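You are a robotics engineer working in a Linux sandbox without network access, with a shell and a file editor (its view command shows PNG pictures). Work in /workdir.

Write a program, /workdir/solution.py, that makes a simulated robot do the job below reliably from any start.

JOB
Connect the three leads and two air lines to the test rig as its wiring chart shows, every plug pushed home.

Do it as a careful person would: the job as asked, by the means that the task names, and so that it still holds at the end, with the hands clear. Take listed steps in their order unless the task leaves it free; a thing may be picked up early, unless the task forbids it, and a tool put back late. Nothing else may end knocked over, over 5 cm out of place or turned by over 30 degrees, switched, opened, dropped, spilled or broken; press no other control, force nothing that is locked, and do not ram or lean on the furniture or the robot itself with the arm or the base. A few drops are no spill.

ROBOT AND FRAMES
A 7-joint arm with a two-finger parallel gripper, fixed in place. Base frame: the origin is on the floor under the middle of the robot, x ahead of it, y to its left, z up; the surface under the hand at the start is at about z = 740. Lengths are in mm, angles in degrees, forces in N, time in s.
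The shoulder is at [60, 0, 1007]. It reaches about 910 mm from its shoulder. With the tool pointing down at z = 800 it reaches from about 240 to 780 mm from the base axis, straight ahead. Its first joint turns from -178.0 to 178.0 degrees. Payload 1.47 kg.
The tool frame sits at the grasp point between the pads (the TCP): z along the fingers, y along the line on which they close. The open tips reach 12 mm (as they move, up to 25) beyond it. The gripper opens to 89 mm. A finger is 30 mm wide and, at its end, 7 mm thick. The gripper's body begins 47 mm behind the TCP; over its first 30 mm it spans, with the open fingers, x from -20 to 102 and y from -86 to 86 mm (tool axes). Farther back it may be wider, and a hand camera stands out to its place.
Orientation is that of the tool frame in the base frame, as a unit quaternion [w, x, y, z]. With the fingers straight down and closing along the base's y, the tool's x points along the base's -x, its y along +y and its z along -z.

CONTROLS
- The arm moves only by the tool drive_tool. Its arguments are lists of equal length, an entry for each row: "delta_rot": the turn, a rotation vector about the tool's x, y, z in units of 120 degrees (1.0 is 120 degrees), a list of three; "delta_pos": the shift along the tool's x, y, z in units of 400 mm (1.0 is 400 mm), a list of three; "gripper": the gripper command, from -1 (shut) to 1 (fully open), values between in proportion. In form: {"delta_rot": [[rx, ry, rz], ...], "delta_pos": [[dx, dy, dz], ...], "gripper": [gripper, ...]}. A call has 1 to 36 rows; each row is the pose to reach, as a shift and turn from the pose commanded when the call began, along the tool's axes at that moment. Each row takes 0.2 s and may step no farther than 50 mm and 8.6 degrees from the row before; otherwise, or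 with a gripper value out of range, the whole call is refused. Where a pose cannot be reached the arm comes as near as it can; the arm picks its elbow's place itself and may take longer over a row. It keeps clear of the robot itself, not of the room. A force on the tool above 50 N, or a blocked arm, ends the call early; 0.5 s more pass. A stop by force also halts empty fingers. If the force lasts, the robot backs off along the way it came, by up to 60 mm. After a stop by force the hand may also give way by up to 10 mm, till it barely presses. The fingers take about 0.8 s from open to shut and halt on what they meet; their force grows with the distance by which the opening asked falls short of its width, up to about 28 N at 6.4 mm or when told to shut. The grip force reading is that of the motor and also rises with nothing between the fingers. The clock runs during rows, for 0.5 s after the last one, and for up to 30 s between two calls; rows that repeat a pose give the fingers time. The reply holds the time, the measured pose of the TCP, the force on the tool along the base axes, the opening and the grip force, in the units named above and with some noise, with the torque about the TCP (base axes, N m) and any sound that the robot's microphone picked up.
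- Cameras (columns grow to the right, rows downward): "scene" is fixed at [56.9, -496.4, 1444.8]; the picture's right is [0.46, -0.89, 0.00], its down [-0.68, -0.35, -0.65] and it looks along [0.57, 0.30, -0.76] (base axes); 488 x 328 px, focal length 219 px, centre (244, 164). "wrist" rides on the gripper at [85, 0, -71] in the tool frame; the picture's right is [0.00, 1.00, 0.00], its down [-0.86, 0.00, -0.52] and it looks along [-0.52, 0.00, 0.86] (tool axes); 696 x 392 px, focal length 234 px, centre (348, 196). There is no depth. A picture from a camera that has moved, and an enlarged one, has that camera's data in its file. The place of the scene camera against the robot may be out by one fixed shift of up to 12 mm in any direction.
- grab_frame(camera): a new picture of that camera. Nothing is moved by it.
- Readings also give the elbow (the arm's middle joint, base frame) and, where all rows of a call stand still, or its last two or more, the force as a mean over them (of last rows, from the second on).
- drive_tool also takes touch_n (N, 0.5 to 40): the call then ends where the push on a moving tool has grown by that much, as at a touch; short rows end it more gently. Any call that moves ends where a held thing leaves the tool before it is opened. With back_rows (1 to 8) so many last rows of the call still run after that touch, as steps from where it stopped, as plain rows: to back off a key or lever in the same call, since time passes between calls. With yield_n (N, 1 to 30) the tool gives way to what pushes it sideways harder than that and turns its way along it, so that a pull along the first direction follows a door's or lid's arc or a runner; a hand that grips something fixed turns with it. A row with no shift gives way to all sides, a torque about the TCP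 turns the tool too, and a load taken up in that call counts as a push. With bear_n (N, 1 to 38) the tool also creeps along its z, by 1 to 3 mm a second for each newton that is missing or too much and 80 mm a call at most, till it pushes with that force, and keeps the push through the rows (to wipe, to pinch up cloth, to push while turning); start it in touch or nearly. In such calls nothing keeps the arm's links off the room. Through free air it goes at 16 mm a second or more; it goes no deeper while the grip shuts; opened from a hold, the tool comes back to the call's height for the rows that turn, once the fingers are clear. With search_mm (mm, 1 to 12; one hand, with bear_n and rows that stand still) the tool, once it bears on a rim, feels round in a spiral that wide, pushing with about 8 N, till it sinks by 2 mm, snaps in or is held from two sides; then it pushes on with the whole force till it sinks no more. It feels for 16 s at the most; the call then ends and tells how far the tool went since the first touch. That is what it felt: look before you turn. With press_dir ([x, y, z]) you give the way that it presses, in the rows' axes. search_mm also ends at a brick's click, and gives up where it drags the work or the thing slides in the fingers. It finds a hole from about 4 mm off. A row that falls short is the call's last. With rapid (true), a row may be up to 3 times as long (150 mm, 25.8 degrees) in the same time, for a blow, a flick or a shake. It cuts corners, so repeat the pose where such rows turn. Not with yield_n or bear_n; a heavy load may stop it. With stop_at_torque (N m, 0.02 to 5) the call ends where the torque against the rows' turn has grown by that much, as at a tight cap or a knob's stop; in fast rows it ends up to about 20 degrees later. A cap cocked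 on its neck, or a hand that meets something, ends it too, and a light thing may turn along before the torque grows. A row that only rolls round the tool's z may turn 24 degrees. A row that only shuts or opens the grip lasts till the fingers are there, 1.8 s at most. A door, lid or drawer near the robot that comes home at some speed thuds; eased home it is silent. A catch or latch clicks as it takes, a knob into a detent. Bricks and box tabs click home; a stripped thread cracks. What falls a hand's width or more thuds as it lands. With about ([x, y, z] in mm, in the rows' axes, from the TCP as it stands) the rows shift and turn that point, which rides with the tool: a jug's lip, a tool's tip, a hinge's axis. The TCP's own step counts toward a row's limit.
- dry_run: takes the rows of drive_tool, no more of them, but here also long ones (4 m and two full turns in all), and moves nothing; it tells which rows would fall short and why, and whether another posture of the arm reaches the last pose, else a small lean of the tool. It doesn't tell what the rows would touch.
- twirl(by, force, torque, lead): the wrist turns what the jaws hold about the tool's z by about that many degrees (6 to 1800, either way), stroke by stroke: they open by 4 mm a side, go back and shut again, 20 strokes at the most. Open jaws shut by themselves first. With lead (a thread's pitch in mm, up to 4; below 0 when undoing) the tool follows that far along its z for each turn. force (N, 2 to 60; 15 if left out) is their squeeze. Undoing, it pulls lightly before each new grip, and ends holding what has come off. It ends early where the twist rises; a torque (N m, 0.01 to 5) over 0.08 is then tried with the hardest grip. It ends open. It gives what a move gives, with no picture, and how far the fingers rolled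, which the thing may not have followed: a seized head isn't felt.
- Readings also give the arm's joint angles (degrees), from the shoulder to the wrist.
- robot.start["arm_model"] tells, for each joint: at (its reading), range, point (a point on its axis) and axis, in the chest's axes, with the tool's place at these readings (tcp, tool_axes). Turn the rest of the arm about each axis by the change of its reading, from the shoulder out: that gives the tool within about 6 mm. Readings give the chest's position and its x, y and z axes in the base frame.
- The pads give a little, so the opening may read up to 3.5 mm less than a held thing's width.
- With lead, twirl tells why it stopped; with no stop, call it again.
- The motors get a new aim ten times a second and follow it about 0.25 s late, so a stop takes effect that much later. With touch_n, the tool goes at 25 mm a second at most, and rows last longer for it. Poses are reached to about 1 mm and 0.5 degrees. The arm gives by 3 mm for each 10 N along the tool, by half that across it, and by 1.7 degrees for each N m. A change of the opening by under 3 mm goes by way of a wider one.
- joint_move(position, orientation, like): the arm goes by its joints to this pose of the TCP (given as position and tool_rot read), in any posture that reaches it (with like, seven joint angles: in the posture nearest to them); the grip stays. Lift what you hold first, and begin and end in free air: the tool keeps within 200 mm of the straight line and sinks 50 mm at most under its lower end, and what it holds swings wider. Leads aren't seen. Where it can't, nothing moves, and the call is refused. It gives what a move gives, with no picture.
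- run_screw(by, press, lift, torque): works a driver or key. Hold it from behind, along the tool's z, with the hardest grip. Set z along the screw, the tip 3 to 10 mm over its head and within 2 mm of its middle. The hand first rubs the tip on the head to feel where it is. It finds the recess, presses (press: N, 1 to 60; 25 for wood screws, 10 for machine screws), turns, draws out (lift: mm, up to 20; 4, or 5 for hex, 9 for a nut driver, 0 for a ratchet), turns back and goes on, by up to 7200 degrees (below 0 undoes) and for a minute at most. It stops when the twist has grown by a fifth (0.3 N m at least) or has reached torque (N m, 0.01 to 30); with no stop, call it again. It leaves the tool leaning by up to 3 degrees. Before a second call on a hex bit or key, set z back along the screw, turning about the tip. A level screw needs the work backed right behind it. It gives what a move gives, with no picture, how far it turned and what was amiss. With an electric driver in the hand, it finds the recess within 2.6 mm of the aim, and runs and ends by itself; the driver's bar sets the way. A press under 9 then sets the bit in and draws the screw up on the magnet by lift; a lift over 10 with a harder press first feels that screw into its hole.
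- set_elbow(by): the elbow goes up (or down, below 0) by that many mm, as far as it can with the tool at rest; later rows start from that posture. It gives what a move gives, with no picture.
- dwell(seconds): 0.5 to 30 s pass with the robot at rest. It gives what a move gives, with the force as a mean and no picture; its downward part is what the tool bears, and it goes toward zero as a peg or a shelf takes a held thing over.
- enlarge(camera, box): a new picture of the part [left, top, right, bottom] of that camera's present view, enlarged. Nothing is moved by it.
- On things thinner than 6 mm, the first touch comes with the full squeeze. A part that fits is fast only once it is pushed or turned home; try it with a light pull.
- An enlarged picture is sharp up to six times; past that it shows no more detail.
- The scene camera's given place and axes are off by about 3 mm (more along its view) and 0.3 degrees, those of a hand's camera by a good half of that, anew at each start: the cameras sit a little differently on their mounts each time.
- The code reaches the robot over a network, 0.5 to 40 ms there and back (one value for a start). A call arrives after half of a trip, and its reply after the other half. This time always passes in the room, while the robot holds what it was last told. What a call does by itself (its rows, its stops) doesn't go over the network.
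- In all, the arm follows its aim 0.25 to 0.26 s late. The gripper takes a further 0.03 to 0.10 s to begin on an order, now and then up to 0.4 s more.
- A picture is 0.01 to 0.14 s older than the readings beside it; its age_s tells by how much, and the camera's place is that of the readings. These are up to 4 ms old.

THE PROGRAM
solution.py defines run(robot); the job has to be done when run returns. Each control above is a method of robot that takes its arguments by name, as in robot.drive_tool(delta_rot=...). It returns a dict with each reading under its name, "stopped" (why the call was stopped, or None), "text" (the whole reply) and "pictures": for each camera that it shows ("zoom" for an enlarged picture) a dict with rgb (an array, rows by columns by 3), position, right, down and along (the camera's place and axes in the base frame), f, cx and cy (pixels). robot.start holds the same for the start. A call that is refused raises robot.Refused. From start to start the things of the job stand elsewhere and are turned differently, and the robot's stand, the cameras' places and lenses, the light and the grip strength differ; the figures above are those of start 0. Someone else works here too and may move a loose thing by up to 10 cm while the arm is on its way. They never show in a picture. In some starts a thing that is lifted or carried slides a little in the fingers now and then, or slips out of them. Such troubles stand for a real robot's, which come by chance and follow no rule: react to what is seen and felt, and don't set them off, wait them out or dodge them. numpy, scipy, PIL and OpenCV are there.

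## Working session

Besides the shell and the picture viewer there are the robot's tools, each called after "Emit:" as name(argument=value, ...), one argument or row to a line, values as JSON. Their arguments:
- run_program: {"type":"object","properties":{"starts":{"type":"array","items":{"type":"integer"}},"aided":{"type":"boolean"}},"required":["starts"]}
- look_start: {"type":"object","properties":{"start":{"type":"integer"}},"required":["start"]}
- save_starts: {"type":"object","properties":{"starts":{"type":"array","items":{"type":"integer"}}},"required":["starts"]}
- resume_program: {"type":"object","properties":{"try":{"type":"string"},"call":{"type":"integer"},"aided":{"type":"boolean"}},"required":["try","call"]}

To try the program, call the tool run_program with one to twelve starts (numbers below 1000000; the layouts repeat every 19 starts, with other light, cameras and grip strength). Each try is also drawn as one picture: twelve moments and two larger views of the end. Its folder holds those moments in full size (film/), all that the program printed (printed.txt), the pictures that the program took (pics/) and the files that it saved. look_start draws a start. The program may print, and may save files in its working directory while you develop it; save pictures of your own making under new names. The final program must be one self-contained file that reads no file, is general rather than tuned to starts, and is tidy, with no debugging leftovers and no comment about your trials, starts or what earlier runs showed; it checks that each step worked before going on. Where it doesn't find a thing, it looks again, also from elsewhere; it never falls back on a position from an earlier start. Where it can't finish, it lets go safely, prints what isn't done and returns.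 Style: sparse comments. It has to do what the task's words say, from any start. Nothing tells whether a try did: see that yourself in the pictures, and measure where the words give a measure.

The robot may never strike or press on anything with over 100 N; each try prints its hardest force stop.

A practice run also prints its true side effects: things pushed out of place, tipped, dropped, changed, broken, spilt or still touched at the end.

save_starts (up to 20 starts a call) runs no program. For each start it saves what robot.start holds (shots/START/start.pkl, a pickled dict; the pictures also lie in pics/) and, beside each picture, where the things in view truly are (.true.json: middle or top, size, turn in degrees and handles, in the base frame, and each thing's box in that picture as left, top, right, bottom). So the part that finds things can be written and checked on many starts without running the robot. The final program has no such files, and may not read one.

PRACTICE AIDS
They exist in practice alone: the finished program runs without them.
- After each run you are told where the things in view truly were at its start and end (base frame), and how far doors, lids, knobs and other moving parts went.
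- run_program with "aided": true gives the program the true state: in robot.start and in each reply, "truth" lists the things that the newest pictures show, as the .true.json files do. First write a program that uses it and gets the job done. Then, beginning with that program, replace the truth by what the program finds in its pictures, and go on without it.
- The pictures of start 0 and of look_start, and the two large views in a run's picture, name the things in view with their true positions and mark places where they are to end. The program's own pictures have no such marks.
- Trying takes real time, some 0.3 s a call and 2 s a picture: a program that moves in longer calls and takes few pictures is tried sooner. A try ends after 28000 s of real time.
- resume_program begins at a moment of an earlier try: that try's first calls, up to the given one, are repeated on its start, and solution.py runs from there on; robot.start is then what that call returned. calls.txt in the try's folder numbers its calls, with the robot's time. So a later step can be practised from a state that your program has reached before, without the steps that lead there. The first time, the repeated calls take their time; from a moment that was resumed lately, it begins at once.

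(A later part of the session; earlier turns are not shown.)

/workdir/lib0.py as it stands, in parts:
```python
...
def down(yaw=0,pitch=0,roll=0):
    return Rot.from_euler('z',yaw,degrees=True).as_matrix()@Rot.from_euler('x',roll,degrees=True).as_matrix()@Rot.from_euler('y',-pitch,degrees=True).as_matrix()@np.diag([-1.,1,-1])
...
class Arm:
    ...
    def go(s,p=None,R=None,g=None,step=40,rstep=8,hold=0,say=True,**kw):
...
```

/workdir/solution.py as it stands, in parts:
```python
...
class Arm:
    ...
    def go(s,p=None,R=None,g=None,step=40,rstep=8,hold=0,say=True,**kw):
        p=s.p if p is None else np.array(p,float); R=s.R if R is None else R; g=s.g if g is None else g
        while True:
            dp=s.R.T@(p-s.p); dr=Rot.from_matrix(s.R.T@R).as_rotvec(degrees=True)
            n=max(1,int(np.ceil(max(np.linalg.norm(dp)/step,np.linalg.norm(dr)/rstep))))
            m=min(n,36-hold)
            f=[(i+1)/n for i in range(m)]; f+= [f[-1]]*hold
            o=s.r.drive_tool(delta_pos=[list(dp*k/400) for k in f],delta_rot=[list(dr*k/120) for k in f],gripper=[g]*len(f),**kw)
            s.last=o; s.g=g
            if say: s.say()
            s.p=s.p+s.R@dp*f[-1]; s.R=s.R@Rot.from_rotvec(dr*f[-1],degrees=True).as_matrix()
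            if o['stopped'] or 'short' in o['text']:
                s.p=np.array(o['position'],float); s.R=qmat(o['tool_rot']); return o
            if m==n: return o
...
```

View /workdir/v/a.png

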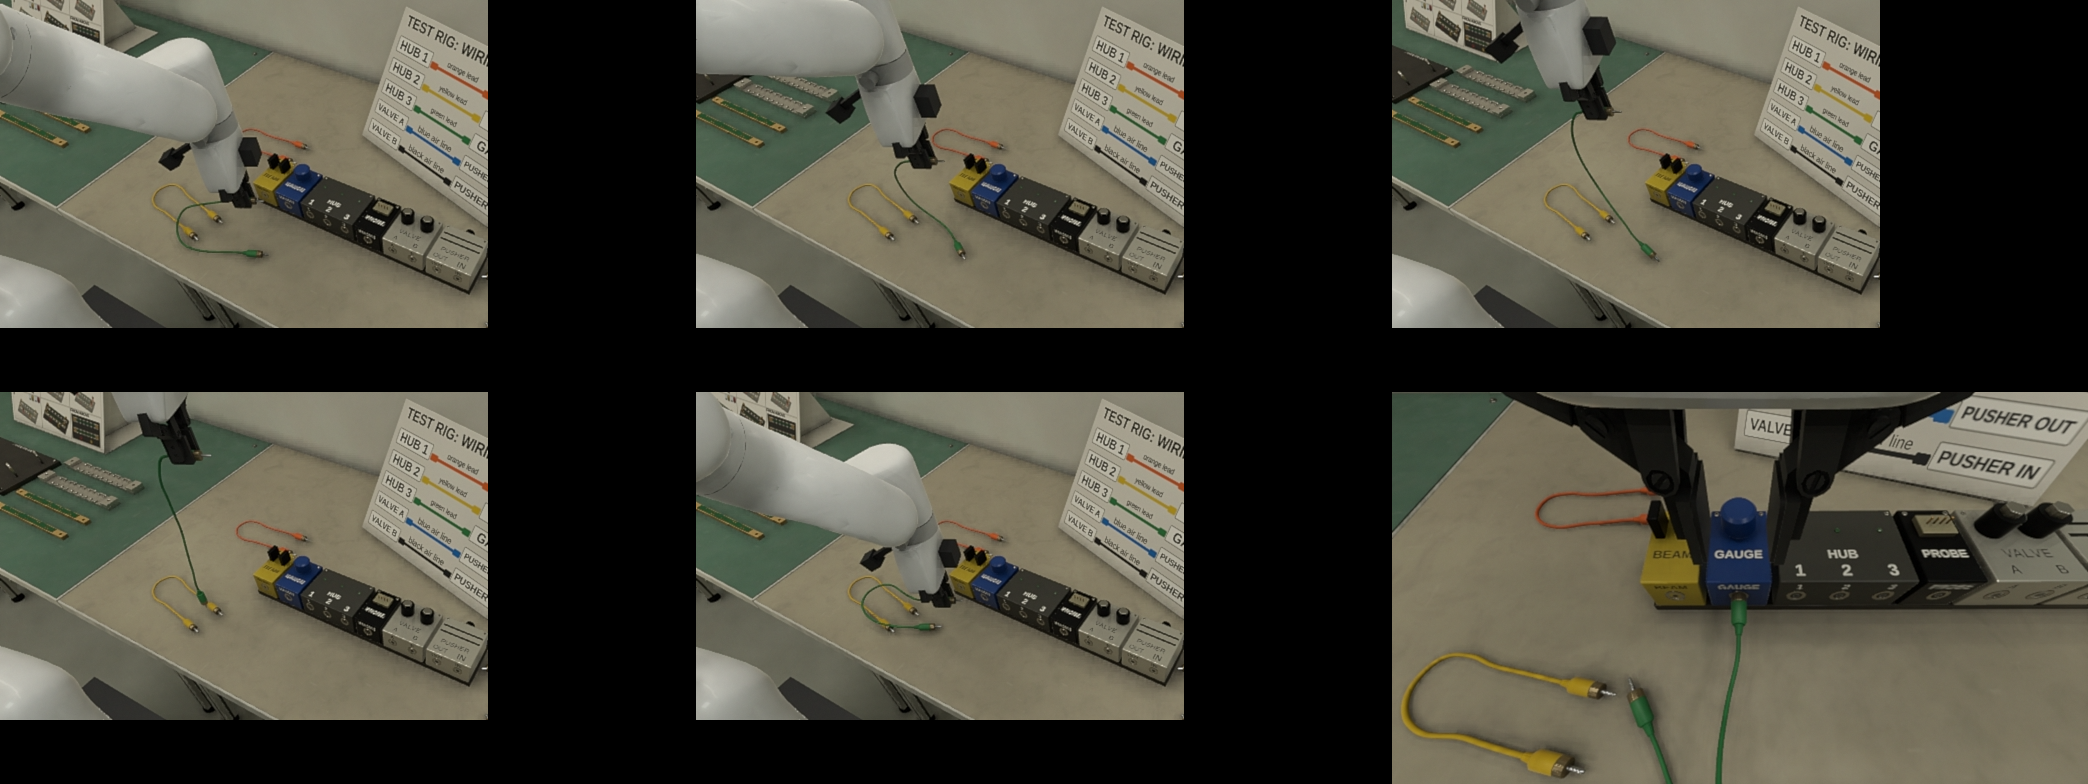

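```bash
cd /workdir
cat lib0.py > solution.py; cat >> solution.py <<'EOF'
def run(robot):
    a=Arm(robot); D=[]
    def pic(tag):
        o=robot.grab_frame(camera='wrist'); a.cam=o['pictures']['wrist']; D.append(dict(a.cam,tag=tag,truth=o['truth'],p=a.last['position'],q=a.last['tool_rot'],w=a.last['grip_width']))
    a.go([430,-60,1060],down(0),hold=1); pic('over')
    a.go([420,-60,1170],down(0,25),hold=1); pic('chart')
    o=robot.enlarge(camera='wrist',box=[174,70,522,266]); D.append(dict(o['pictures']['zoom'],tag='chartzoom'))
    a.go([480,150,1060],down(0),hold=1); pic('left')
    a.go([480,-280,1060],down(0),hold=1); pic('right')
    for y in (-220,0):
        a.go([400,y,880],down(0),hold=1); pic('face')
    for g in (-1,-0.68,-0.3):
        a.go([400,0,1000],g=g,hold=2,say=False); pic('grip')
    pickle.dump(D,open('log.pkl','wb'))
EOF
```

```text
(no output)
```

Emit:
run_program(
  starts=[0,1,2,3,4,5,6,7,8,9],
  aided=true,
)

```text
start 0: the program ran to its end; ended at 17 s after 19 calls; force stops 0; side effects: none; picture: runs/007_start0/film.png
truly, at the start (base frame, mm): green lead middle [329.0, 105.0, 747.0]; green plug middle [350.0, 4.0, 747.0], turned -153.0 degrees; green plug middle [399.0, 29.0, 747.0], turned -153.0 degrees; yellow lead middle [374.0, 238.0, 743.0]; yellow plug middle [327.0, 145.0, 747.0], turned 169.0 degrees; yellow plug middle [381.0, 135.0, 747.0], turned 169.0 degrees; orange lead middle [607.0, 213.0, 743.0]; orange plug middle [583.0, 112.0, 747.0], turned -178.0 degrees; orange plug middle [638.0, 114.0, 747.0], turned -178.0 degrees; black air line middle [338.0, -529.0, 743.0]; black plug middle [359.0, -430.0, 747.0], turned -28.0 degrees; black plug middle [408.0, -455.0, 747.0], turned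 -27.0 degrees; blue air line middle [550.0, -509.0, 743.0]; blue plug middle [469.0, -446.0, 747.0], turned 37.0 degrees; blue plug middle [513.0, -414.0, 747.0], turned 37.0 degrees
truly, at the end (base frame, mm): green lead middle [329.0, 105.0, 747.0]; green plug middle [350.0, 4.0, 747.0], turned -153.0 degrees; green plug middle [399.0, 29.0, 747.0], turned -153.0 degrees; yellow lead middle [374.0, 238.0, 743.0]; yellow plug middle [327.0, 145.0, 747.0], turned 169.0 degrees; yellow plug middle [381.0, 135.0, 747.0], turned 169.0 degrees; orange lead middle [607.0, 213.0, 743.0]; orange plug middle [583.0, 112.0, 747.0], turned -178.0 degrees; orange plug middle [638.0, 114.0, 747.0], turned -178.0 degrees; black air line middle [338.0, -529.0, 743.0]; black plug middle [359.0, -430.0, 747.0], turned -28.0 degrees; black plug middle [408.0, -455.0, 747.0], turned -27.0 degrees; blue air line middle [550.0, -509.0, 743.0]; blue plug middle [469.0, -446.0, 747.0], turned 37.0 degrees; blue plug middle [513.0, -414.0, 747.0], turned 37.0 degrees
 t 2.3 p [430.5, -58.9, 1060.8] F [-0.2, -0.3, 0.6] T [0.0, 0.0, 0.01] w 88.7 0.1 q [-33.5, -21.8, 20.2, 121.6, 7.4, 79.0, 163.9] ez 1297.2  
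 t 3.8 p [419.3, -59.2, 1170.3] F [0.6, -0.7, 0.2] T [0.01, 0.0, -0.03] w 88.7 0.1 q [-31.2, -40.6, 11.5, 126.0, 17.0, 70.7, 156.7] ez 1263.3  
 t 6.0 p [479.3, 150.3, 1059.9] F [0.0, 0.6, 0.1] T [-0.03, 0.0, -0.04] w 88.7 0.1 q [-68.4, -31.7, 69.5, 107.3, 29.5, 85.6, 175.3] ez 1266.5  
 t 9.0 p [481.1, -280.5, 1059.8] F [0.9, -0.2, -0.1] T [0.01, 0.01, 0.0] w 88.7 0.1 q [-94.8, 12.1, 68.0, 95.3, -11.4, 80.2, 154.6] ez 1289.0  
 t 10.9 p [399.6, -220.1, 879.5] F [0.4, 0.4, 0.4] T [-0.03, -0.02, -0.01] w 88.7 0.0 q [-98.9, -12.4, 65.0, 138.0, 15.1, 48.3, 135.3] ez 1299.3  
 t 12.9 p [399.5, -0.6, 880.0] F [-0.5, 0.0, 0.2] T [-0.01, 0.0, 0.01] w 88.7 0.0 q [-64.8, -38.6, 62.5, 148.2, 40.1, 59.1, 148.2] ez 1250.2

start 1: the program ran to its end; ended at 16 s after 19 calls; force stops 0; side effects: none; picture: runs/007_start1/film.png
truly, at the start (base frame, mm): green lead middle [454.0, 346.0, 744.0]; green plug middle [384.0, 270.0, 747.0], turned 153.0 degrees; green plug middle [432.0, 244.0, 747.0], turned 152.0 degrees; yellow lead middle [498.0, 410.0, 743.0]; yellow plug middle [499.0, 306.0, 747.0], turned -164.0 degrees; yellow plug middle [552.0, 322.0, 747.0], turned -164.0 degrees; orange lead middle [606.0, 352.0, 743.0]; orange plug middle [621.0, 249.0, 747.0], turned -156.0 degrees; orange plug middle [672.0, 271.0, 747.0], turned -156.0 degrees; black air line middle [337.0, -395.0, 743.0]; black plug middle [359.0, -296.0, 747.0], turned -28.0 degrees; black plug middle [408.0, -322.0, 747.0], turned -28.0 degrees; blue air line middle [488.0, -373.0, 743.0]; blue plug middle [469.0, -273.0, 747.0], turned -5.0 degrees; blue plug middle [524.0, -278.0, 747.0], turned -5.0 degrees
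truly, at the end (base frame, mm): green lead middle [454.0, 346.0, 744.0]; green plug middle [384.0, 270.0, 747.0], turned 153.0 degrees; green plug middle [432.0, 244.0, 747.0], turned 152.0 degrees; yellow lead middle [498.0, 410.0, 743.0]; yellow plug middle [499.0, 306.0, 747.0], turned -164.0 degrees; yellow plug middle [552.0, 322.0, 747.0], turned -164.0 degrees; orange lead middle [606.0, 352.0, 743.0]; orange plug middle [621.0, 249.0, 747.0], turned -156.0 degrees; orange plug middle [672.0, 271.0, 747.0], turned -156.0 degrees; black air line middle [337.0, -395.0, 743.0]; black plug middle [359.0, -296.0, 747.0], turned -28.0 degrees; black plug middle [408.0, -322.0, 747.0], turned -28.0 degrees; blue air line middle [488.0, -373.0, 743.0]; blue plug middle [469.0, -273.0, 747.0], turned -5.0 degrees; blue plug middle [524.0, -278.0, 747.0], turned -5.0 degrees; wiring chart middle [803.0, 54.0, 873.0], turned -90.0 degrees
 t 1.1 p [431.7, -61.1, 1060.1] F [-0.1, -0.2, -0.3] T [0.03, 0.01, -0.01] w 89.0 0.1 q [-92.3, -49.9, 54.8, 118.4, 38.8, 94.7, 133.9] ez 1222.0  
 t 2.7 p [420.8, -60.0, 1172.0] F [-0.2, 0.3, 0.5] T [0.01, -0.01, -0.03] w 89.0 0.0 q [-83.6, -56.8, 33.3, 121.4, 48.9, 92.8, 129.6] ez 1203.4  
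 t 5.0 p [481.7, 151.9, 1060.6] F [-1.0, -0.8, 0.1] T [0.03, 0.01, 0.03] w 89.0 0.1 q [-86.4, -59.5, 63.8, 103.4, 52.8, 104.6, 157.9] ez 1175.5  
 t 8.1 p [482.7, -279.5, 1058.4] F [-0.2, -0.8, 0.0] T [0.01, 0.02, -0.02] w 89.0 0.0 q [-144.2, -36.5, 86.0, 93.3, 36.3, 89.6, 120.6] ez 1247.7  
 t 10.0 p [398.2, -219.4, 879.2] F [0.0, -0.6, 0.1] T [0.01, 0.0, 0.0] w 89.0 0.0 q [-119.9, -43.2, 79.9, 135.0, 48.2, 64.4, 110.5] ez 1228.2  
 t 12.0 p [401.4, 0.2, 880.1] F [1.0, -0.9, 0.8] T [0.01, 0.02, 0.01] w 89.0 0.1 q [-78.6, -60.5, 70.1, 145.2, 57.2, 76.3, 135.0] ez 1167.2

start 2: the program ran to its end; ended at 16 s after 19 calls; force stops 0; side effects: none; picture: runs/007_start2/film.png
truly, at the start (base frame, mm): green lead middle [409.0, 239.0, 743.0]; green plug middle [423.0, 136.0, 747.0], turned -157.0 degrees; green plug middle [474.0, 157.0, 747.0], turned -157.0 degrees; yellow lead middle [552.0, 377.0, 743.0]; yellow plug middle [502.0, 286.0, 747.0], turned 167.0 degrees; yellow plug middle [556.0, 273.0, 747.0], turned 167.0 degrees; orange lead middle [668.0, 304.0, 743.0]; orange plug middle [636.0, 206.0, 747.0], turned 177.0 degrees; orange plug middle [691.0, 203.0, 747.0], turned 177.0 degrees; black air line middle [397.0, -470.0, 743.0]; black plug middle [363.0, -374.0, 747.0], turned 4.0 degrees; black plug middle [418.0, -370.0, 747.0], turned 4.0 degrees; blue air line middle [624.0, -449.0, 743.0]; blue plug middle [627.0, -347.0, 747.0], turned -17.0 degrees; blue plug middle [679.0, -363.0, 747.0], turned -17.0 degrees
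truly, at the end (base frame, mm): green lead middle [409.0, 239.0, 743.0]; green plug middle [423.0, 136.0, 747.0], turned -157.0 degrees; green plug middle [474.0, 157.0, 747.0], turned -157.0 degrees; yellow lead middle [552.0, 377.0, 743.0]; yellow plug middle [502.0, 286.0, 747.0], turned 167.0 degrees; yellow plug middle [556.0, 273.0, 747.0], turned 167.0 degrees; orange lead middle [668.0, 304.0, 743.0]; orange plug middle [636.0, 206.0, 747.0], turned 177.0 degrees; orange plug middle [691.0, 203.0, 747.0], turned 177.0 degrees; black air line middle [397.0, -470.0, 743.0]; black plug middle [363.0, -374.0, 747.0], turned 4.0 degrees; black plug middle [418.0, -370.0, 747.0], turned 4.0 degrees; blue air line middle [624.0, -449.0, 743.0]; blue plug middle [627.0, -347.0, 747.0], turned -17.0 degrees; blue plug middle [679.0, -363.0, 747.0], turned -17.0 degrees; wiring chart middle [815.0, 75.0, 873.0], turned -90.0 degrees
 t 1.5 p [429.2, -58.8, 1060.7] F [0.2, 0.4, -0.4] T [0.01, -0.03, 0.02] w 88.8 0.0 q [-36.3, -22.4, 22.4, 121.8, 8.4, 79.2, 163.0] ez 1297.3  
 t 3.1 p [419.0, -59.2, 1169.4] F [0.8, 0.3, 0.0] T [0.01, 0.03, -0.01] w 88.8 0.1 q [-33.6, -40.8, 12.8, 125.8, 18.5, 71.4, 155.6] ez 1261.8  
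 t 5.2 p [479.9, 151.2, 1059.7] F [0.1, -1.0, 0.2] T [0.01, 0.02, -0.02] w 88.8 0.0 q [-68.7, -31.8, 69.8, 107.2, 29.6, 85.5, 175.5] ez 1264.7  
 t 8.3 p [481.4, -279.7, 1059.5] F [0.0, -0.1, 0.7] T [-0.01, -0.01, -0.01] w 88.8 0.0 q [-95.9, 12.5, 69.4, 95.4, -11.9, 80.2, 155.2] ez 1289.2  
 t 10.2 p [400.4, -220.3, 879.6] F [-0.1, -0.2, -0.1] T [-0.01, 0.0, 0.02] w 88.8 0.1 q [-99.5, -12.6, 65.7, 137.8, 15.4, 48.3, 135.2] ez 1298.9  
 t 12.1 p [399.8, 0.4, 879.1] F [0.1, -0.2, 0.2] T [0.02, -0.02, 0.03] w 88.8 0.1 q [-64.9, -38.8, 62.9, 148.2, 40.4, 59.0, 148.2] ez 1248.5

start 3: the program ran to its end; ended at 17 s after 19 calls; force stops 0; side effects: none; picture: runs/007_start3/film.png
truly, at the start (base frame, mm): green lead middle [446.0, 307.0, 752.0]; green plug middle [394.0, 232.0, 747.0], turned 143.0 degrees; green plug middle [438.0, 199.0, 747.0], turned 144.0 degrees; yellow lead middle [416.0, 416.0, 743.0]; yellow plug middle [432.0, 313.0, 747.0], turned -156.0 degrees; yellow plug middle [482.0, 335.0, 747.0], turned -156.0 degrees; orange lead middle [629.0, 352.0, 743.0]; orange plug middle [609.0, 251.0, 747.0], turned -176.0 degrees; orange plug middle [664.0, 255.0, 747.0], turned -176.0 degrees; black air line middle [357.0, -295.0, 743.0]; black plug middle [306.0, -207.0, 747.0], turned 15.0 degrees; black plug middle [359.0, -193.0, 747.0], turned 15.0 degrees; blue air line middle [573.0, -416.0, 743.0]; blue plug middle [589.0, -315.0, 747.0], turned -25.0 degrees; blue plug middle [639.0, -338.0, 747.0], turned -25.0 degrees
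truly, at the end (base frame, mm): green lead middle [446.0, 307.0, 752.0]; green plug middle [394.0, 232.0, 747.0], turned 143.0 degrees; green plug middle [438.0, 199.0, 747.0], turned 144.0 degrees; yellow lead middle [416.0, 416.0, 743.0]; yellow plug middle [432.0, 313.0, 747.0], turned -156.0 degrees; yellow plug middle [482.0, 335.0, 747.0], turned -156.0 degrees; orange lead middle [629.0, 352.0, 743.0]; orange plug middle [609.0, 251.0, 747.0], turned -176.0 degrees; orange plug middle [664.0, 255.0, 747.0], turned -176.0 degrees; black air line middle [357.0, -295.0, 743.0]; black plug middle [306.0, -207.0, 747.0], turned 15.0 degrees; black plug middle [359.0, -193.0, 747.0], turned 15.0 degrees; blue air line middle [573.0, -416.0, 743.0]; blue plug middle [589.0, -315.0, 747.0], turned -25.0 degrees; blue plug middle [639.0, -338.0, 747.0], turned -25.0 degrees; wiring chart middle [798.0, -36.0, 873.0], turned -84.0 degrees
 t 2.1 p [429.3, -60.7, 1060.7] F [-0.2, -0.1, -0.7] T [-0.03, 0.05, -0.01] w 88.8 0.0 q [56.6, -36.2, -49.0, 120.4, -26.5, 85.7, -164.1] ez 1267.0  
 t 3.7 p [419.8, -59.7, 1170.4] F [-0.1, -0.5, 0.6] T [0.02, 0.0, 0.01] w 88.8 0.0 q [47.7, -52.6, -31.7, 124.1, -34.5, 79.4, -158.8] ez 1220.2  
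 t 6.0 p [479.0, 150.1, 1060.5] F [-0.7, 0.6, 0.5] T [0.01, 0.02, -0.01] w 88.8 0.1 q [66.5, -9.4, -43.0, 108.8, -6.6, 78.2, -154.8] ez 1303.1  
 t 9.0 p [479.5, -281.1, 1058.9] F [0.1, 0.1, 0.1] T [0.03, 0.0, 0.03] w 88.8 0.1 q [83.6, -59.4, -70.6, 90.9, -57.7, 106.2, -175.3] ez 1170.3  
 t 11.0 p [398.5, -219.5, 879.7] F [-0.6, -0.8, 0.2] T [-0.02, 0.01, 0.0] w 88.8 0.1 q [62.6, -74.3, -75.4, 132.2, -68.8, 89.9, -163.2] ez 1100.7  
 t 12.9 p [399.8, 0.1, 878.5] F [-0.3, -0.2, 0.9] T [-0.02, -0.05, 0.03] w 88.8 0.0 q [81.5, -67.6, -70.4, 145.0, -61.6, 82.4, -131.6] ez 1133.6

start 4: the program ran to its end; ended at 16 s after 19 calls; force stops 0; side effects: none; picture: runs/007_start4/film.png
truly, at the start (base frame, mm): green lead middle [435.0, 359.0, 743.0]; green plug middle [404.0, 259.0, 747.0], turned 179.0 degrees; green plug middle [459.0, 258.0, 747.0], turned 179.0 degrees; yellow lead middle [535.0, 435.0, 743.0]; yellow plug middle [512.0, 333.0, 747.0], turned -177.0 degrees; yellow plug middle [567.0, 336.0, 747.0], turned -177.0 degrees; orange lead middle [641.0, 378.0, 743.0]; orange plug middle [646.0, 274.0, 747.0], turned -161.0 degrees; orange plug middle [698.0, 292.0, 747.0], turned -161.0 degrees; black air line middle [455.0, -360.0, 745.0]; black plug middle [384.0, -286.0, 747.0], turned 28.0 degrees; black plug middle [433.0, -262.0, 747.0], turned 28.0 degrees; blue air line middle [488.0, -301.0, 743.0]; blue plug middle [486.0, -199.0, 747.0], turned -15.0 degrees; blue plug middle [540.0, -213.0, 747.0], turned -15.0 degrees; wiring chart middle [759.0, -45.0, 873.0], turned -94.0 degrees
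truly, at the end (base frame, mm): green lead middle [435.0, 359.0, 743.0]; green plug middle [404.0, 259.0, 747.0], turned 179.0 degrees; green plug middle [459.0, 258.0, 747.0], turned 179.0 degrees; yellow lead middle [535.0, 435.0, 743.0]; yellow plug middle [512.0, 333.0, 747.0], turned -177.0 degrees; yellow plug middle [567.0, 336.0, 747.0], turned -177.0 degrees; orange lead middle [641.0, 378.0, 743.0]; orange plug middle [646.0, 274.0, 747.0], turned -161.0 degrees; orange plug middle [698.0, 292.0, 747.0], turned -161.0 degrees; black air line middle [455.0, -360.0, 745.0]; black plug middle [384.0, -286.0, 747.0], turned 28.0 degrees; black plug middle [433.0, -262.0, 747.0], turned 28.0 degrees; blue air line middle [488.0, -301.0, 743.0]; blue plug middle [486.0, -199.0, 747.0], turned -15.0 degrees; blue plug middle [540.0, -213.0, 747.0], turned -15.0 degrees; wiring chart middle [759.0, -45.0, 873.0], turned -94.0 degrees
 t 1.1 p [430.3, -59.5, 1060.6] F [0.1, -0.1, 0.6] T [0.03, 0.0, 0.01] w 88.7 0.0 q [-92.5, -50.9, 54.5, 118.6, 39.4, 95.3, 133.4] ez 1211.2  
 t 2.7 p [421.3, -59.6, 1170.4] F [-0.1, -0.3, 0.4] T [-0.01, -0.02, -0.02] w 88.7 0.0 q [-83.7, -56.8, 33.5, 121.5, 48.9, 92.8, 129.6] ez 1205.9  
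 t 4.8 p [481.0, 150.3, 1060.5] F [1.1, -0.1, -0.5] T [-0.01, 0.02, -0.02] w 88.7 0.0 q [-87.1, -60.9, 63.1, 103.5, 53.8, 105.7, 157.3] ez 1168.7  
 t 7.8 p [479.2, -280.2, 1059.2] F [0.1, -0.3, -0.3] T [-0.01, 0.0, -0.02] w 88.7 0.1 q [-143.8, -36.9, 85.0, 93.7, 36.8, 90.0, 120.0] ez 1241.8  
 t 9.7 p [399.6, -218.5, 880.4] F [-0.6, 0.6, 0.5] T [0.0, -0.02, 0.02] w 88.7 0.1 q [-120.4, -45.0, 79.7, 134.6, 49.6, 66.0, 109.8] ez 1219.1  
 t 11.7 p [399.7, 0.5, 881.3] F [-0.8, 0.4, -0.3] T [0.0, 0.0, 0.01] w 88.7 0.1 q [-78.6, -61.7, 69.7, 145.3, 57.6, 77.4, 134.6] ez 1158.3

start 5: the program ran to its end; ended at 16 s after 19 calls; force stops 0; side effects: none; picture: runs/007_start5/film.png
truly, at the start (base frame, mm): green lead middle [433.0, 348.0, 745.0]; green plug middle [380.0, 258.0, 747.0], turned 165.0 degrees; green plug middle [433.0, 244.0, 747.0], turned 168.0 degrees; yellow lead middle [480.0, 328.0, 743.0]; yellow plug middle [491.0, 225.0, 747.0], turned -158.0 degrees; yellow plug middle [542.0, 245.0, 747.0], turned -158.0 degrees; orange lead middle [641.0, 398.0, 743.0]; orange plug middle [606.0, 300.0, 747.0], turned 176.0 degrees; orange plug middle [661.0, 296.0, 747.0], turned 176.0 degrees; black air line middle [419.0, -470.0, 743.0]; black plug middle [456.0, -375.0, 747.0], turned -37.0 degrees; black plug middle [500.0, -408.0, 747.0], turned -37.0 degrees; blue air line middle [672.0, -428.0, 743.0]; blue plug middle [634.0, -333.0, 747.0], turned 6.0 degrees; blue plug middle [689.0, -328.0, 747.0], turned 6.0 degrees
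truly, at the end (base frame, mm): green lead middle [433.0, 348.0, 745.0]; green plug middle [380.0, 258.0, 747.0], turned 165.0 degrees; green plug middle [433.0, 244.0, 747.0], turned 168.0 degrees; yellow lead middle [480.0, 328.0, 743.0]; yellow plug middle [491.0, 225.0, 747.0], turned -158.0 degrees; yellow plug middle [542.0, 245.0, 747.0], turned -158.0 degrees; orange lead middle [641.0, 398.0, 743.0]; orange plug middle [606.0, 300.0, 747.0], turned 176.0 degrees; orange plug middle [661.0, 296.0, 747.0], turned 176.0 degrees; black air line middle [419.0, -470.0, 743.0]; black plug middle [456.0, -375.0, 747.0], turned -37.0 degrees; black plug middle [500.0, -408.0, 747.0], turned -37.0 degrees; blue air line middle [672.0, -428.0, 743.0]; blue plug middle [634.0, -333.0, 747.0], turned 6.0 degrees; blue plug middle [689.0, -328.0, 747.0], turned 6.0 degrees
 t 0.9 p [430.3, -59.6, 1060.6] F [0.1, 0.5, -0.3] T [0.01, -0.03, -0.02] w 89.0 0.1 q [-89.5, -47.8, 54.1, 119.0, 36.9, 93.1, 135.7] ez 1228.5  
 t 2.5 p [419.8, -60.2, 1170.8] F [-0.5, -0.3, 0.6] T [0.03, 0.03, 0.0] w 89.0 0.1 q [-80.5, -55.6, 32.7, 122.2, 47.1, 90.5, 130.9] ez 1209.6  
 t 4.7 p [480.4, 150.4, 1059.7] F [-0.1, 0.6, 0.0] T [-0.01, -0.02, -0.02] w 89.0 0.1 q [-84.8, -57.7, 64.3, 104.3, 51.3, 102.8, 158.8] ez 1184.5  
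 t 7.8 p [480.0, -279.4, 1060.3] F [-0.5, 0.1, 0.1] T [0.0, 0.01, 0.0] w 89.0 0.1 q [-143.0, -33.2, 87.2, 94.1, 33.3, 87.9, 122.4] ez 1252.2  
 t 9.8 p [399.5, -220.0, 880.8] F [0.5, 0.1, -0.3] T [-0.05, -0.03, 0.02] w 89.0 0.1 q [-119.0, -39.2, 79.8, 135.1, 44.9, 62.0, 112.9] ez 1242.2  
 t 11.8 p [400.3, 0.7, 879.7] F [0.3, 0.1, -0.3] T [0.0, 0.03, -0.04] w 89.0 0.0 q [-76.8, -57.3, 69.6, 145.8, 55.3, 73.6, 136.4] ez 1183.3

start 6: the program ran to its end; ended at 18 s after 19 calls; force stops 0; side effects: none; picture: runs/007_start6/film.png
truly, at the start (base frame, mm): green lead middle [297.0, 135.0, 743.0]; green plug middle [303.0, 31.0, 747.0], turned -161.0 degrees; green plug middle [355.0, 48.0, 747.0], turned -161.0 degrees; yellow lead middle [393.0, 237.0, 743.0]; yellow plug middle [399.0, 133.0, 747.0], turned -161.0 degrees; yellow plug middle [451.0, 150.0, 747.0], turned -161.0 degrees; orange lead middle [624.0, 160.0, 743.0]; orange plug middle [656.0, 62.0, 747.0], turned -146.0 degrees; orange plug middle [702.0, 92.0, 747.0], turned -146.0 degrees; black air line middle [369.0, -406.0, 743.0]; black plug middle [308.0, -325.0, 747.0], turned 21.0 degrees; black plug middle [360.0, -305.0, 747.0], turned 21.0 degrees; blue air line middle [482.0, -531.0, 743.0]; blue plug middle [483.0, -429.0, 747.0], turned -16.0 degrees; blue plug middle [536.0, -444.0, 747.0], turned -16.0 degrees
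truly, at the end (base frame, mm): green lead middle [297.0, 135.0, 743.0]; green plug middle [303.0, 31.0, 747.0], turned -161.0 degrees; green plug middle [355.0, 48.0, 747.0], turned -161.0 degrees; yellow lead middle [393.0, 237.0, 743.0]; yellow plug middle [399.0, 133.0, 747.0], turned -161.0 degrees; yellow plug middle [451.0, 150.0, 747.0], turned -161.0 degrees; orange lead middle [624.0, 160.0, 743.0]; orange plug middle [656.0, 62.0, 747.0], turned -146.0 degrees; orange plug middle [702.0, 92.0, 747.0], turned -146.0 degrees; black air line middle [369.0, -406.0, 743.0]; black plug middle [308.0, -325.0, 747.0], turned 21.0 degrees; black plug middle [360.0, -305.0, 747.0], turned 21.0 degrees; blue air line middle [482.0, -531.0, 743.0]; blue plug middle [483.0, -429.0, 747.0], turned -16.0 degrees; blue plug middle [536.0, -444.0, 747.0], turned -16.0 degrees
 t 2.6 p [430.2, -59.2, 1060.5] F [0.1, 0.3, 0.9] T [-0.01, 0.0, -0.02] w 88.9 0.1 q [34.0, -25.7, -34.6, 121.4, -14.4, 80.5, -175.4] ez 1292.3  
 t 4.1 p [421.1, -59.5, 1169.8] F [1.2, 0.8, 0.1] T [0.03, -0.02, 0.01] w 88.9 0.1 q [36.6, -47.7, -27.9, 124.8, -26.2, 74.5, -165.8] ez 1240.5  
 t 6.3 p [480.1, 151.1, 1058.8] F [-0.6, -0.3, -0.6] T [0.05, 0.0, -0.01] w 88.9 0.1 q [49.3, -7.2, -27.6, 108.8, -3.4, 77.8, -157.2] ez 1304.4  
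 t 9.4 p [478.0, -278.9, 1060.1] F [-0.5, 0.1, 0.4] T [0.0, -0.04, -0.02] w 88.9 0.1 q [83.0, -58.6, -70.8, 91.4, -56.7, 105.6, -175.2] ez 1174.3  
 t 11.4 p [399.6, -219.3, 879.3] F [0.0, 0.2, 0.0] T [-0.01, 0.01, -0.03] w 88.9 0.2 q [62.6, -73.6, -75.7, 132.0, -68.4, 89.3, -163.2] ez 1102.0  
 t 13.4 p [398.5, 1.8, 878.3] F [0.4, -0.7, 0.3] T [0.01, 0.0, 0.01] w 88.9 0.0 q [81.1, -66.6, -70.3, 145.3, -61.0, 81.4, -131.6] ez 1139.2

start 7: the program ran to its end; ended at 18 s after 19 calls; force stops 0; side effects: none; picture: runs/007_start7/film.png
truly, at the start (base frame, mm): green lead middle [370.0, 324.0, 743.0]; green plug middle [326.0, 230.0, 747.0], turned 170.0 degrees; green plug middle [380.0, 221.0, 747.0], turned 170.0 degrees; yellow lead middle [400.0, 230.0, 743.0]; yellow plug middle [359.0, 131.0, 747.0], turned -164.0 degrees; yellow plug middle [411.0, 146.0, 747.0], turned -164.0 degrees; orange lead middle [615.0, 291.0, 743.0]; orange plug middle [575.0, 196.0, 747.0], turned 173.0 degrees; orange plug middle [629.0, 189.0, 747.0], turned 173.0 degrees; black air line middle [359.0, -323.0, 743.0]; black plug middle [329.0, -226.0, 747.0], turned 1.0 degrees; black plug middle [384.0, -225.0, 747.0], turned 1.0 degrees; blue air line middle [459.0, -454.0, 743.0]; blue plug middle [415.0, -362.0, 747.0], turned 10.0 degrees; blue plug middle [470.0, -353.0, 747.0], turned 10.0 degrees
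truly, at the end (base frame, mm): green lead middle [370.0, 324.0, 743.0]; green plug middle [326.0, 230.0, 747.0], turned 170.0 degrees; green plug middle [380.0, 221.0, 747.0], turned 170.0 degrees; yellow lead middle [400.0, 230.0, 743.0]; yellow plug middle [359.0, 131.0, 747.0], turned -164.0 degrees; yellow plug middle [411.0, 146.0, 747.0], turned -164.0 degrees; orange lead middle [615.0, 291.0, 743.0]; orange plug middle [575.0, 196.0, 747.0], turned 173.0 degrees; orange plug middle [629.0, 189.0, 747.0], turned 173.0 degrees; black air line middle [359.0, -323.0, 743.0]; black plug middle [329.0, -226.0, 747.0], turned 1.0 degrees; black plug middle [384.0, -225.0, 747.0], turned 1.0 degrees; blue air line middle [459.0, -454.0, 743.0]; blue plug middle [415.0, -362.0, 747.0], turned 10.0 degrees; blue plug middle [470.0, -353.0, 747.0], turned 10.0 degrees; wiring chart middle [779.0, -146.0, 873.0], turned -85.0 degrees
 t 2.5 p [429.8, -60.0, 1059.7] F [1.4, -1.0, -0.4] T [-0.02, -0.02, 0.02] w 88.9 0.0 q [34.9, -26.0, -35.4, 121.5, -14.9, 80.5, -175.1] ez 1291.8  
 t 4.0 p [418.7, -59.6, 1170.2] F [-0.3, 0.1, -0.2] T [0.05, 0.02, 0.0] w 88.9 0.0 q [37.2, -48.5, -27.8, 125.1, -27.1, 74.9, -165.2] ez 1235.2  
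 t 6.2 p [480.1, 151.5, 1059.3] F [0.4, -0.2, -0.6] T [-0.01, -0.01, 0.01] w 88.9 0.1 q [50.3, -7.4, -28.5, 108.9, -3.6, 77.7, -156.9] ez 1304.6  
 t 9.3 p [479.9, -280.6, 1059.7] F [0.5, 0.3, 0.2] T [-0.01, 0.0, 0.01] w 88.9 0.0 q [83.6, -59.3, -70.6, 91.0, -57.6, 106.0, -175.3] ez 1172.1  
 t 11.3 p [400.0, -219.8, 880.6] F [-0.3, -0.2, -0.5] T [0.01, 0.0, 0.0] w 88.9 0.1 q [62.8, -74.2, -75.4, 131.9, -68.7, 89.9, -163.2] ez 1097.4  
 t 13.3 p [400.9, 0.8, 879.4] F [-0.6, 0.7, -0.3] T [0.0, 0.02, -0.03] w 88.9 0.1 q [81.6, -67.1, -70.4, 144.8, -61.4, 82.0, -131.6] ez 1136.7

start 8: the program ran to its end; ended at 17 s after 19 calls; force stops 0; side effects: none; picture: runs/007_start8/film.png
truly, at the start (base frame, mm): green lead middle [310.0, 304.0, 743.0]; green plug middle [347.0, 206.0, 747.0], turned -144.0 degrees; green plug middle [391.0, 239.0, 747.0], turned -144.0 degrees; yellow lead middle [588.0, 229.0, 743.0]; yellow plug middle [578.0, 165.0, 747.0], turned 148.0 degrees; yellow plug middle [624.0, 137.0, 747.0], turned 148.0 degrees; orange lead middle [623.0, 378.0, 743.0]; orange plug middle [582.0, 283.0, 747.0], turned 172.0 degrees; orange plug middle [636.0, 276.0, 747.0], turned 172.0 degrees; black air line middle [443.0, -340.0, 743.0]; black plug middle [368.0, -274.0, 747.0], turned 36.0 degrees; black plug middle [413.0, -242.0, 747.0], turned 36.0 degrees; blue air line middle [530.0, -438.0, 743.0]; blue plug middle [495.0, -342.0, 747.0], turned 5.0 degrees; blue plug middle [550.0, -338.0, 747.0], turned 5.0 degrees
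truly, at the end (base frame, mm): green lead middle [310.0, 304.0, 743.0]; green plug middle [347.0, 206.0, 747.0], turned -144.0 degrees; green plug middle [391.0, 239.0, 747.0], turned -144.0 degrees; yellow lead middle [588.0, 229.0, 743.0]; yellow plug middle [578.0, 165.0, 747.0], turned 148.0 degrees; yellow plug middle [624.0, 137.0, 747.0], turned 148.0 degrees; orange lead middle [623.0, 378.0, 743.0]; orange plug middle [582.0, 283.0, 747.0], turned 172.0 degrees; orange plug middle [636.0, 276.0, 747.0], turned 172.0 degrees; black air line middle [443.0, -340.0, 743.0]; black plug middle [368.0, -274.0, 747.0], turned 36.0 degrees; black plug middle [413.0, -242.0, 747.0], turned 36.0 degrees; blue air line middle [530.0, -438.0, 743.0]; blue plug middle [495.0, -342.0, 747.0], turned 5.0 degrees; blue plug middle [550.0, -338.0, 747.0], turned 5.0 degrees; wiring chart middle [799.0, -62.0, 873.0], turned -99.0 degrees
 t 2.1 p [430.6, -59.9, 1059.8] F [-0.5, 0.0, 0.1] T [0.0, 0.01, -0.02] w 88.8 0.1 q [54.2, -34.3, -47.9, 120.5, -24.8, 84.6, -165.7] ez 1267.9  
 t 3.7 p [419.3, -60.3, 1170.3] F [-0.8, -0.5, -0.1] T [0.0, -0.01, 0.0] w 88.8 0.0 q [45.5, -51.8, -31.0, 124.4, -32.9, 78.2, -160.3] ez 1223.9  
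 t 6.0 p [481.4, 151.0, 1058.7] F [0.3, 0.2, 0.3] T [0.0, -0.03, 0.04] w 88.8 0.2 q [61.7, -8.2, -38.9, 108.7, -5.4, 77.7, -155.9] ez 1303.0  
 t 9.1 p [482.0, -280.4, 1060.7] F [0.6, 0.2, 0.6] T [-0.02, 0.0, -0.01] w 88.8 0.0 q [84.1, -59.2, -70.7, 90.5, -57.7, 106.1, -175.3] ez 1171.4  
 t 11.1 p [400.2, -220.1, 884.1] F [0.3, 0.1, 0.2] T [0.05, -0.02, -0.02] w 88.8 0.1 q [62.9, -74.3, -74.9, 131.6, -68.5, 90.4, -163.3] ez 1101.7  
 t 13.0 p [400.1, 1.1, 882.9] F [0.1, -0.3, 0.2] T [-0.05, 0.02, -0.02] w 88.8 0.1 q [81.6, -67.4, -69.7, 144.7, -61.0, 82.7, -131.6] ez 1135.2

start 9: the program ran to its end; ended at 18 s after 19 calls; force stops 0; side effects: none; picture: runs/007_start9/film.png
truly, at the start (base frame, mm): green lead middle [492.0, 375.0, 743.0]; green plug middle [450.0, 279.0, 747.0], turned 172.0 degrees; green plug middle [505.0, 271.0, 747.0], turned 172.0 degrees; yellow lead middle [546.0, 224.0, 747.0]; yellow plug middle [495.0, 147.0, 747.0], turned 146.0 degrees; yellow plug middle [539.0, 116.0, 747.0], turned 147.0 degrees; orange lead middle [750.0, 343.0, 743.0]; orange plug middle [685.0, 262.0, 747.0], turned 157.0 degrees; orange plug middle [736.0, 240.0, 747.0], turned 157.0 degrees; black air line middle [416.0, -348.0, 743.0]; black plug middle [395.0, -249.0, 747.0], turned -4.0 degrees; black plug middle [450.0, -253.0, 747.0], turned -4.0 degrees; blue air line middle [514.0, -420.0, 743.0]; blue plug middle [501.0, -319.0, 747.0], turned -8.0 degrees; blue plug middle [555.0, -327.0, 747.0], turned -8.0 degrees
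truly, at the end (base frame, mm): green lead middle [492.0, 375.0, 743.0]; green plug middle [450.0, 279.0, 747.0], turned 172.0 degrees; green plug middle [505.0, 271.0, 747.0], turned 172.0 degrees; yellow lead middle [546.0, 224.0, 747.0]; yellow plug middle [495.0, 147.0, 747.0], turned 146.0 degrees; yellow plug middle [539.0, 116.0, 747.0], turned 147.0 degrees; orange lead middle [750.0, 343.0, 743.0]; orange plug middle [685.0, 262.0, 747.0], turned 157.0 degrees; orange plug middle [736.0, 240.0, 747.0], turned 157.0 degrees; black air line middle [416.0, -348.0, 743.0]; black plug middle [395.0, -249.0, 747.0], turned -4.0 degrees; black plug middle [450.0, -253.0, 747.0], turned -4.0 degrees; blue air line middle [514.0, -420.0, 743.0]; blue plug middle [501.0, -319.0, 747.0], turned -8.0 degrees; blue plug middle [555.0, -327.0, 747.0], turned -8.0 degrees
 t 2.2 p [429.6, -59.5, 1060.6] F [-0.5, 0.5, 0.6] T [-0.05, -0.01, 0.01] w 88.9 0.0 q [-36.6, -22.3, 22.5, 121.7, 8.5, 79.2, 162.8] ez 1298.4  
 t 3.7 p [420.0, -59.9, 1169.7] F [0.6, 0.6, -0.1] T [0.01, -0.02, -0.02] w 88.9 0.1 q [-33.9, -40.7, 13.0, 125.7, 18.6, 71.3, 155.5] ez 1262.7  
 t 5.9 p [479.7, 150.1, 1060.7] F [-0.1, 0.4, 0.2] T [0.02, -0.02, 0.0] w 88.9 0.0 q [-68.7, -31.7, 69.5, 107.1, 29.6, 85.8, 175.3] ez 1268.6  
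 t 9.1 p [479.3, -280.6, 1058.6] F [-0.6, 0.4, 0.0] T [0.0, -0.01, 0.01] w 88.9 0.0 q [-94.9, 11.5, 67.6, 95.8, -10.7, 79.9, 154.2] ez 1287.3  
 t 11.0 p [399.4, -219.9, 880.1] F [-0.5, -0.1, -0.7] T [-0.01, 0.0, 0.03] w 88.9 0.1 q [-98.5, -12.4, 64.6, 137.9, 15.1, 48.5, 135.4] ez 1299.1  
 t 13.0 p [399.9, 0.8, 879.1] F [0.4, -1.1, 0.0] T [-0.01, -0.01, 0.0] w 88.9 0.1 q [-64.8, -38.6, 62.8, 148.1, 40.3, 59.1, 148.4] ez 1249.5
```

```bash
cd /workdir; sed -i 's/if say: s.say()/pass/' solution.py
```

```text
(no output)
```

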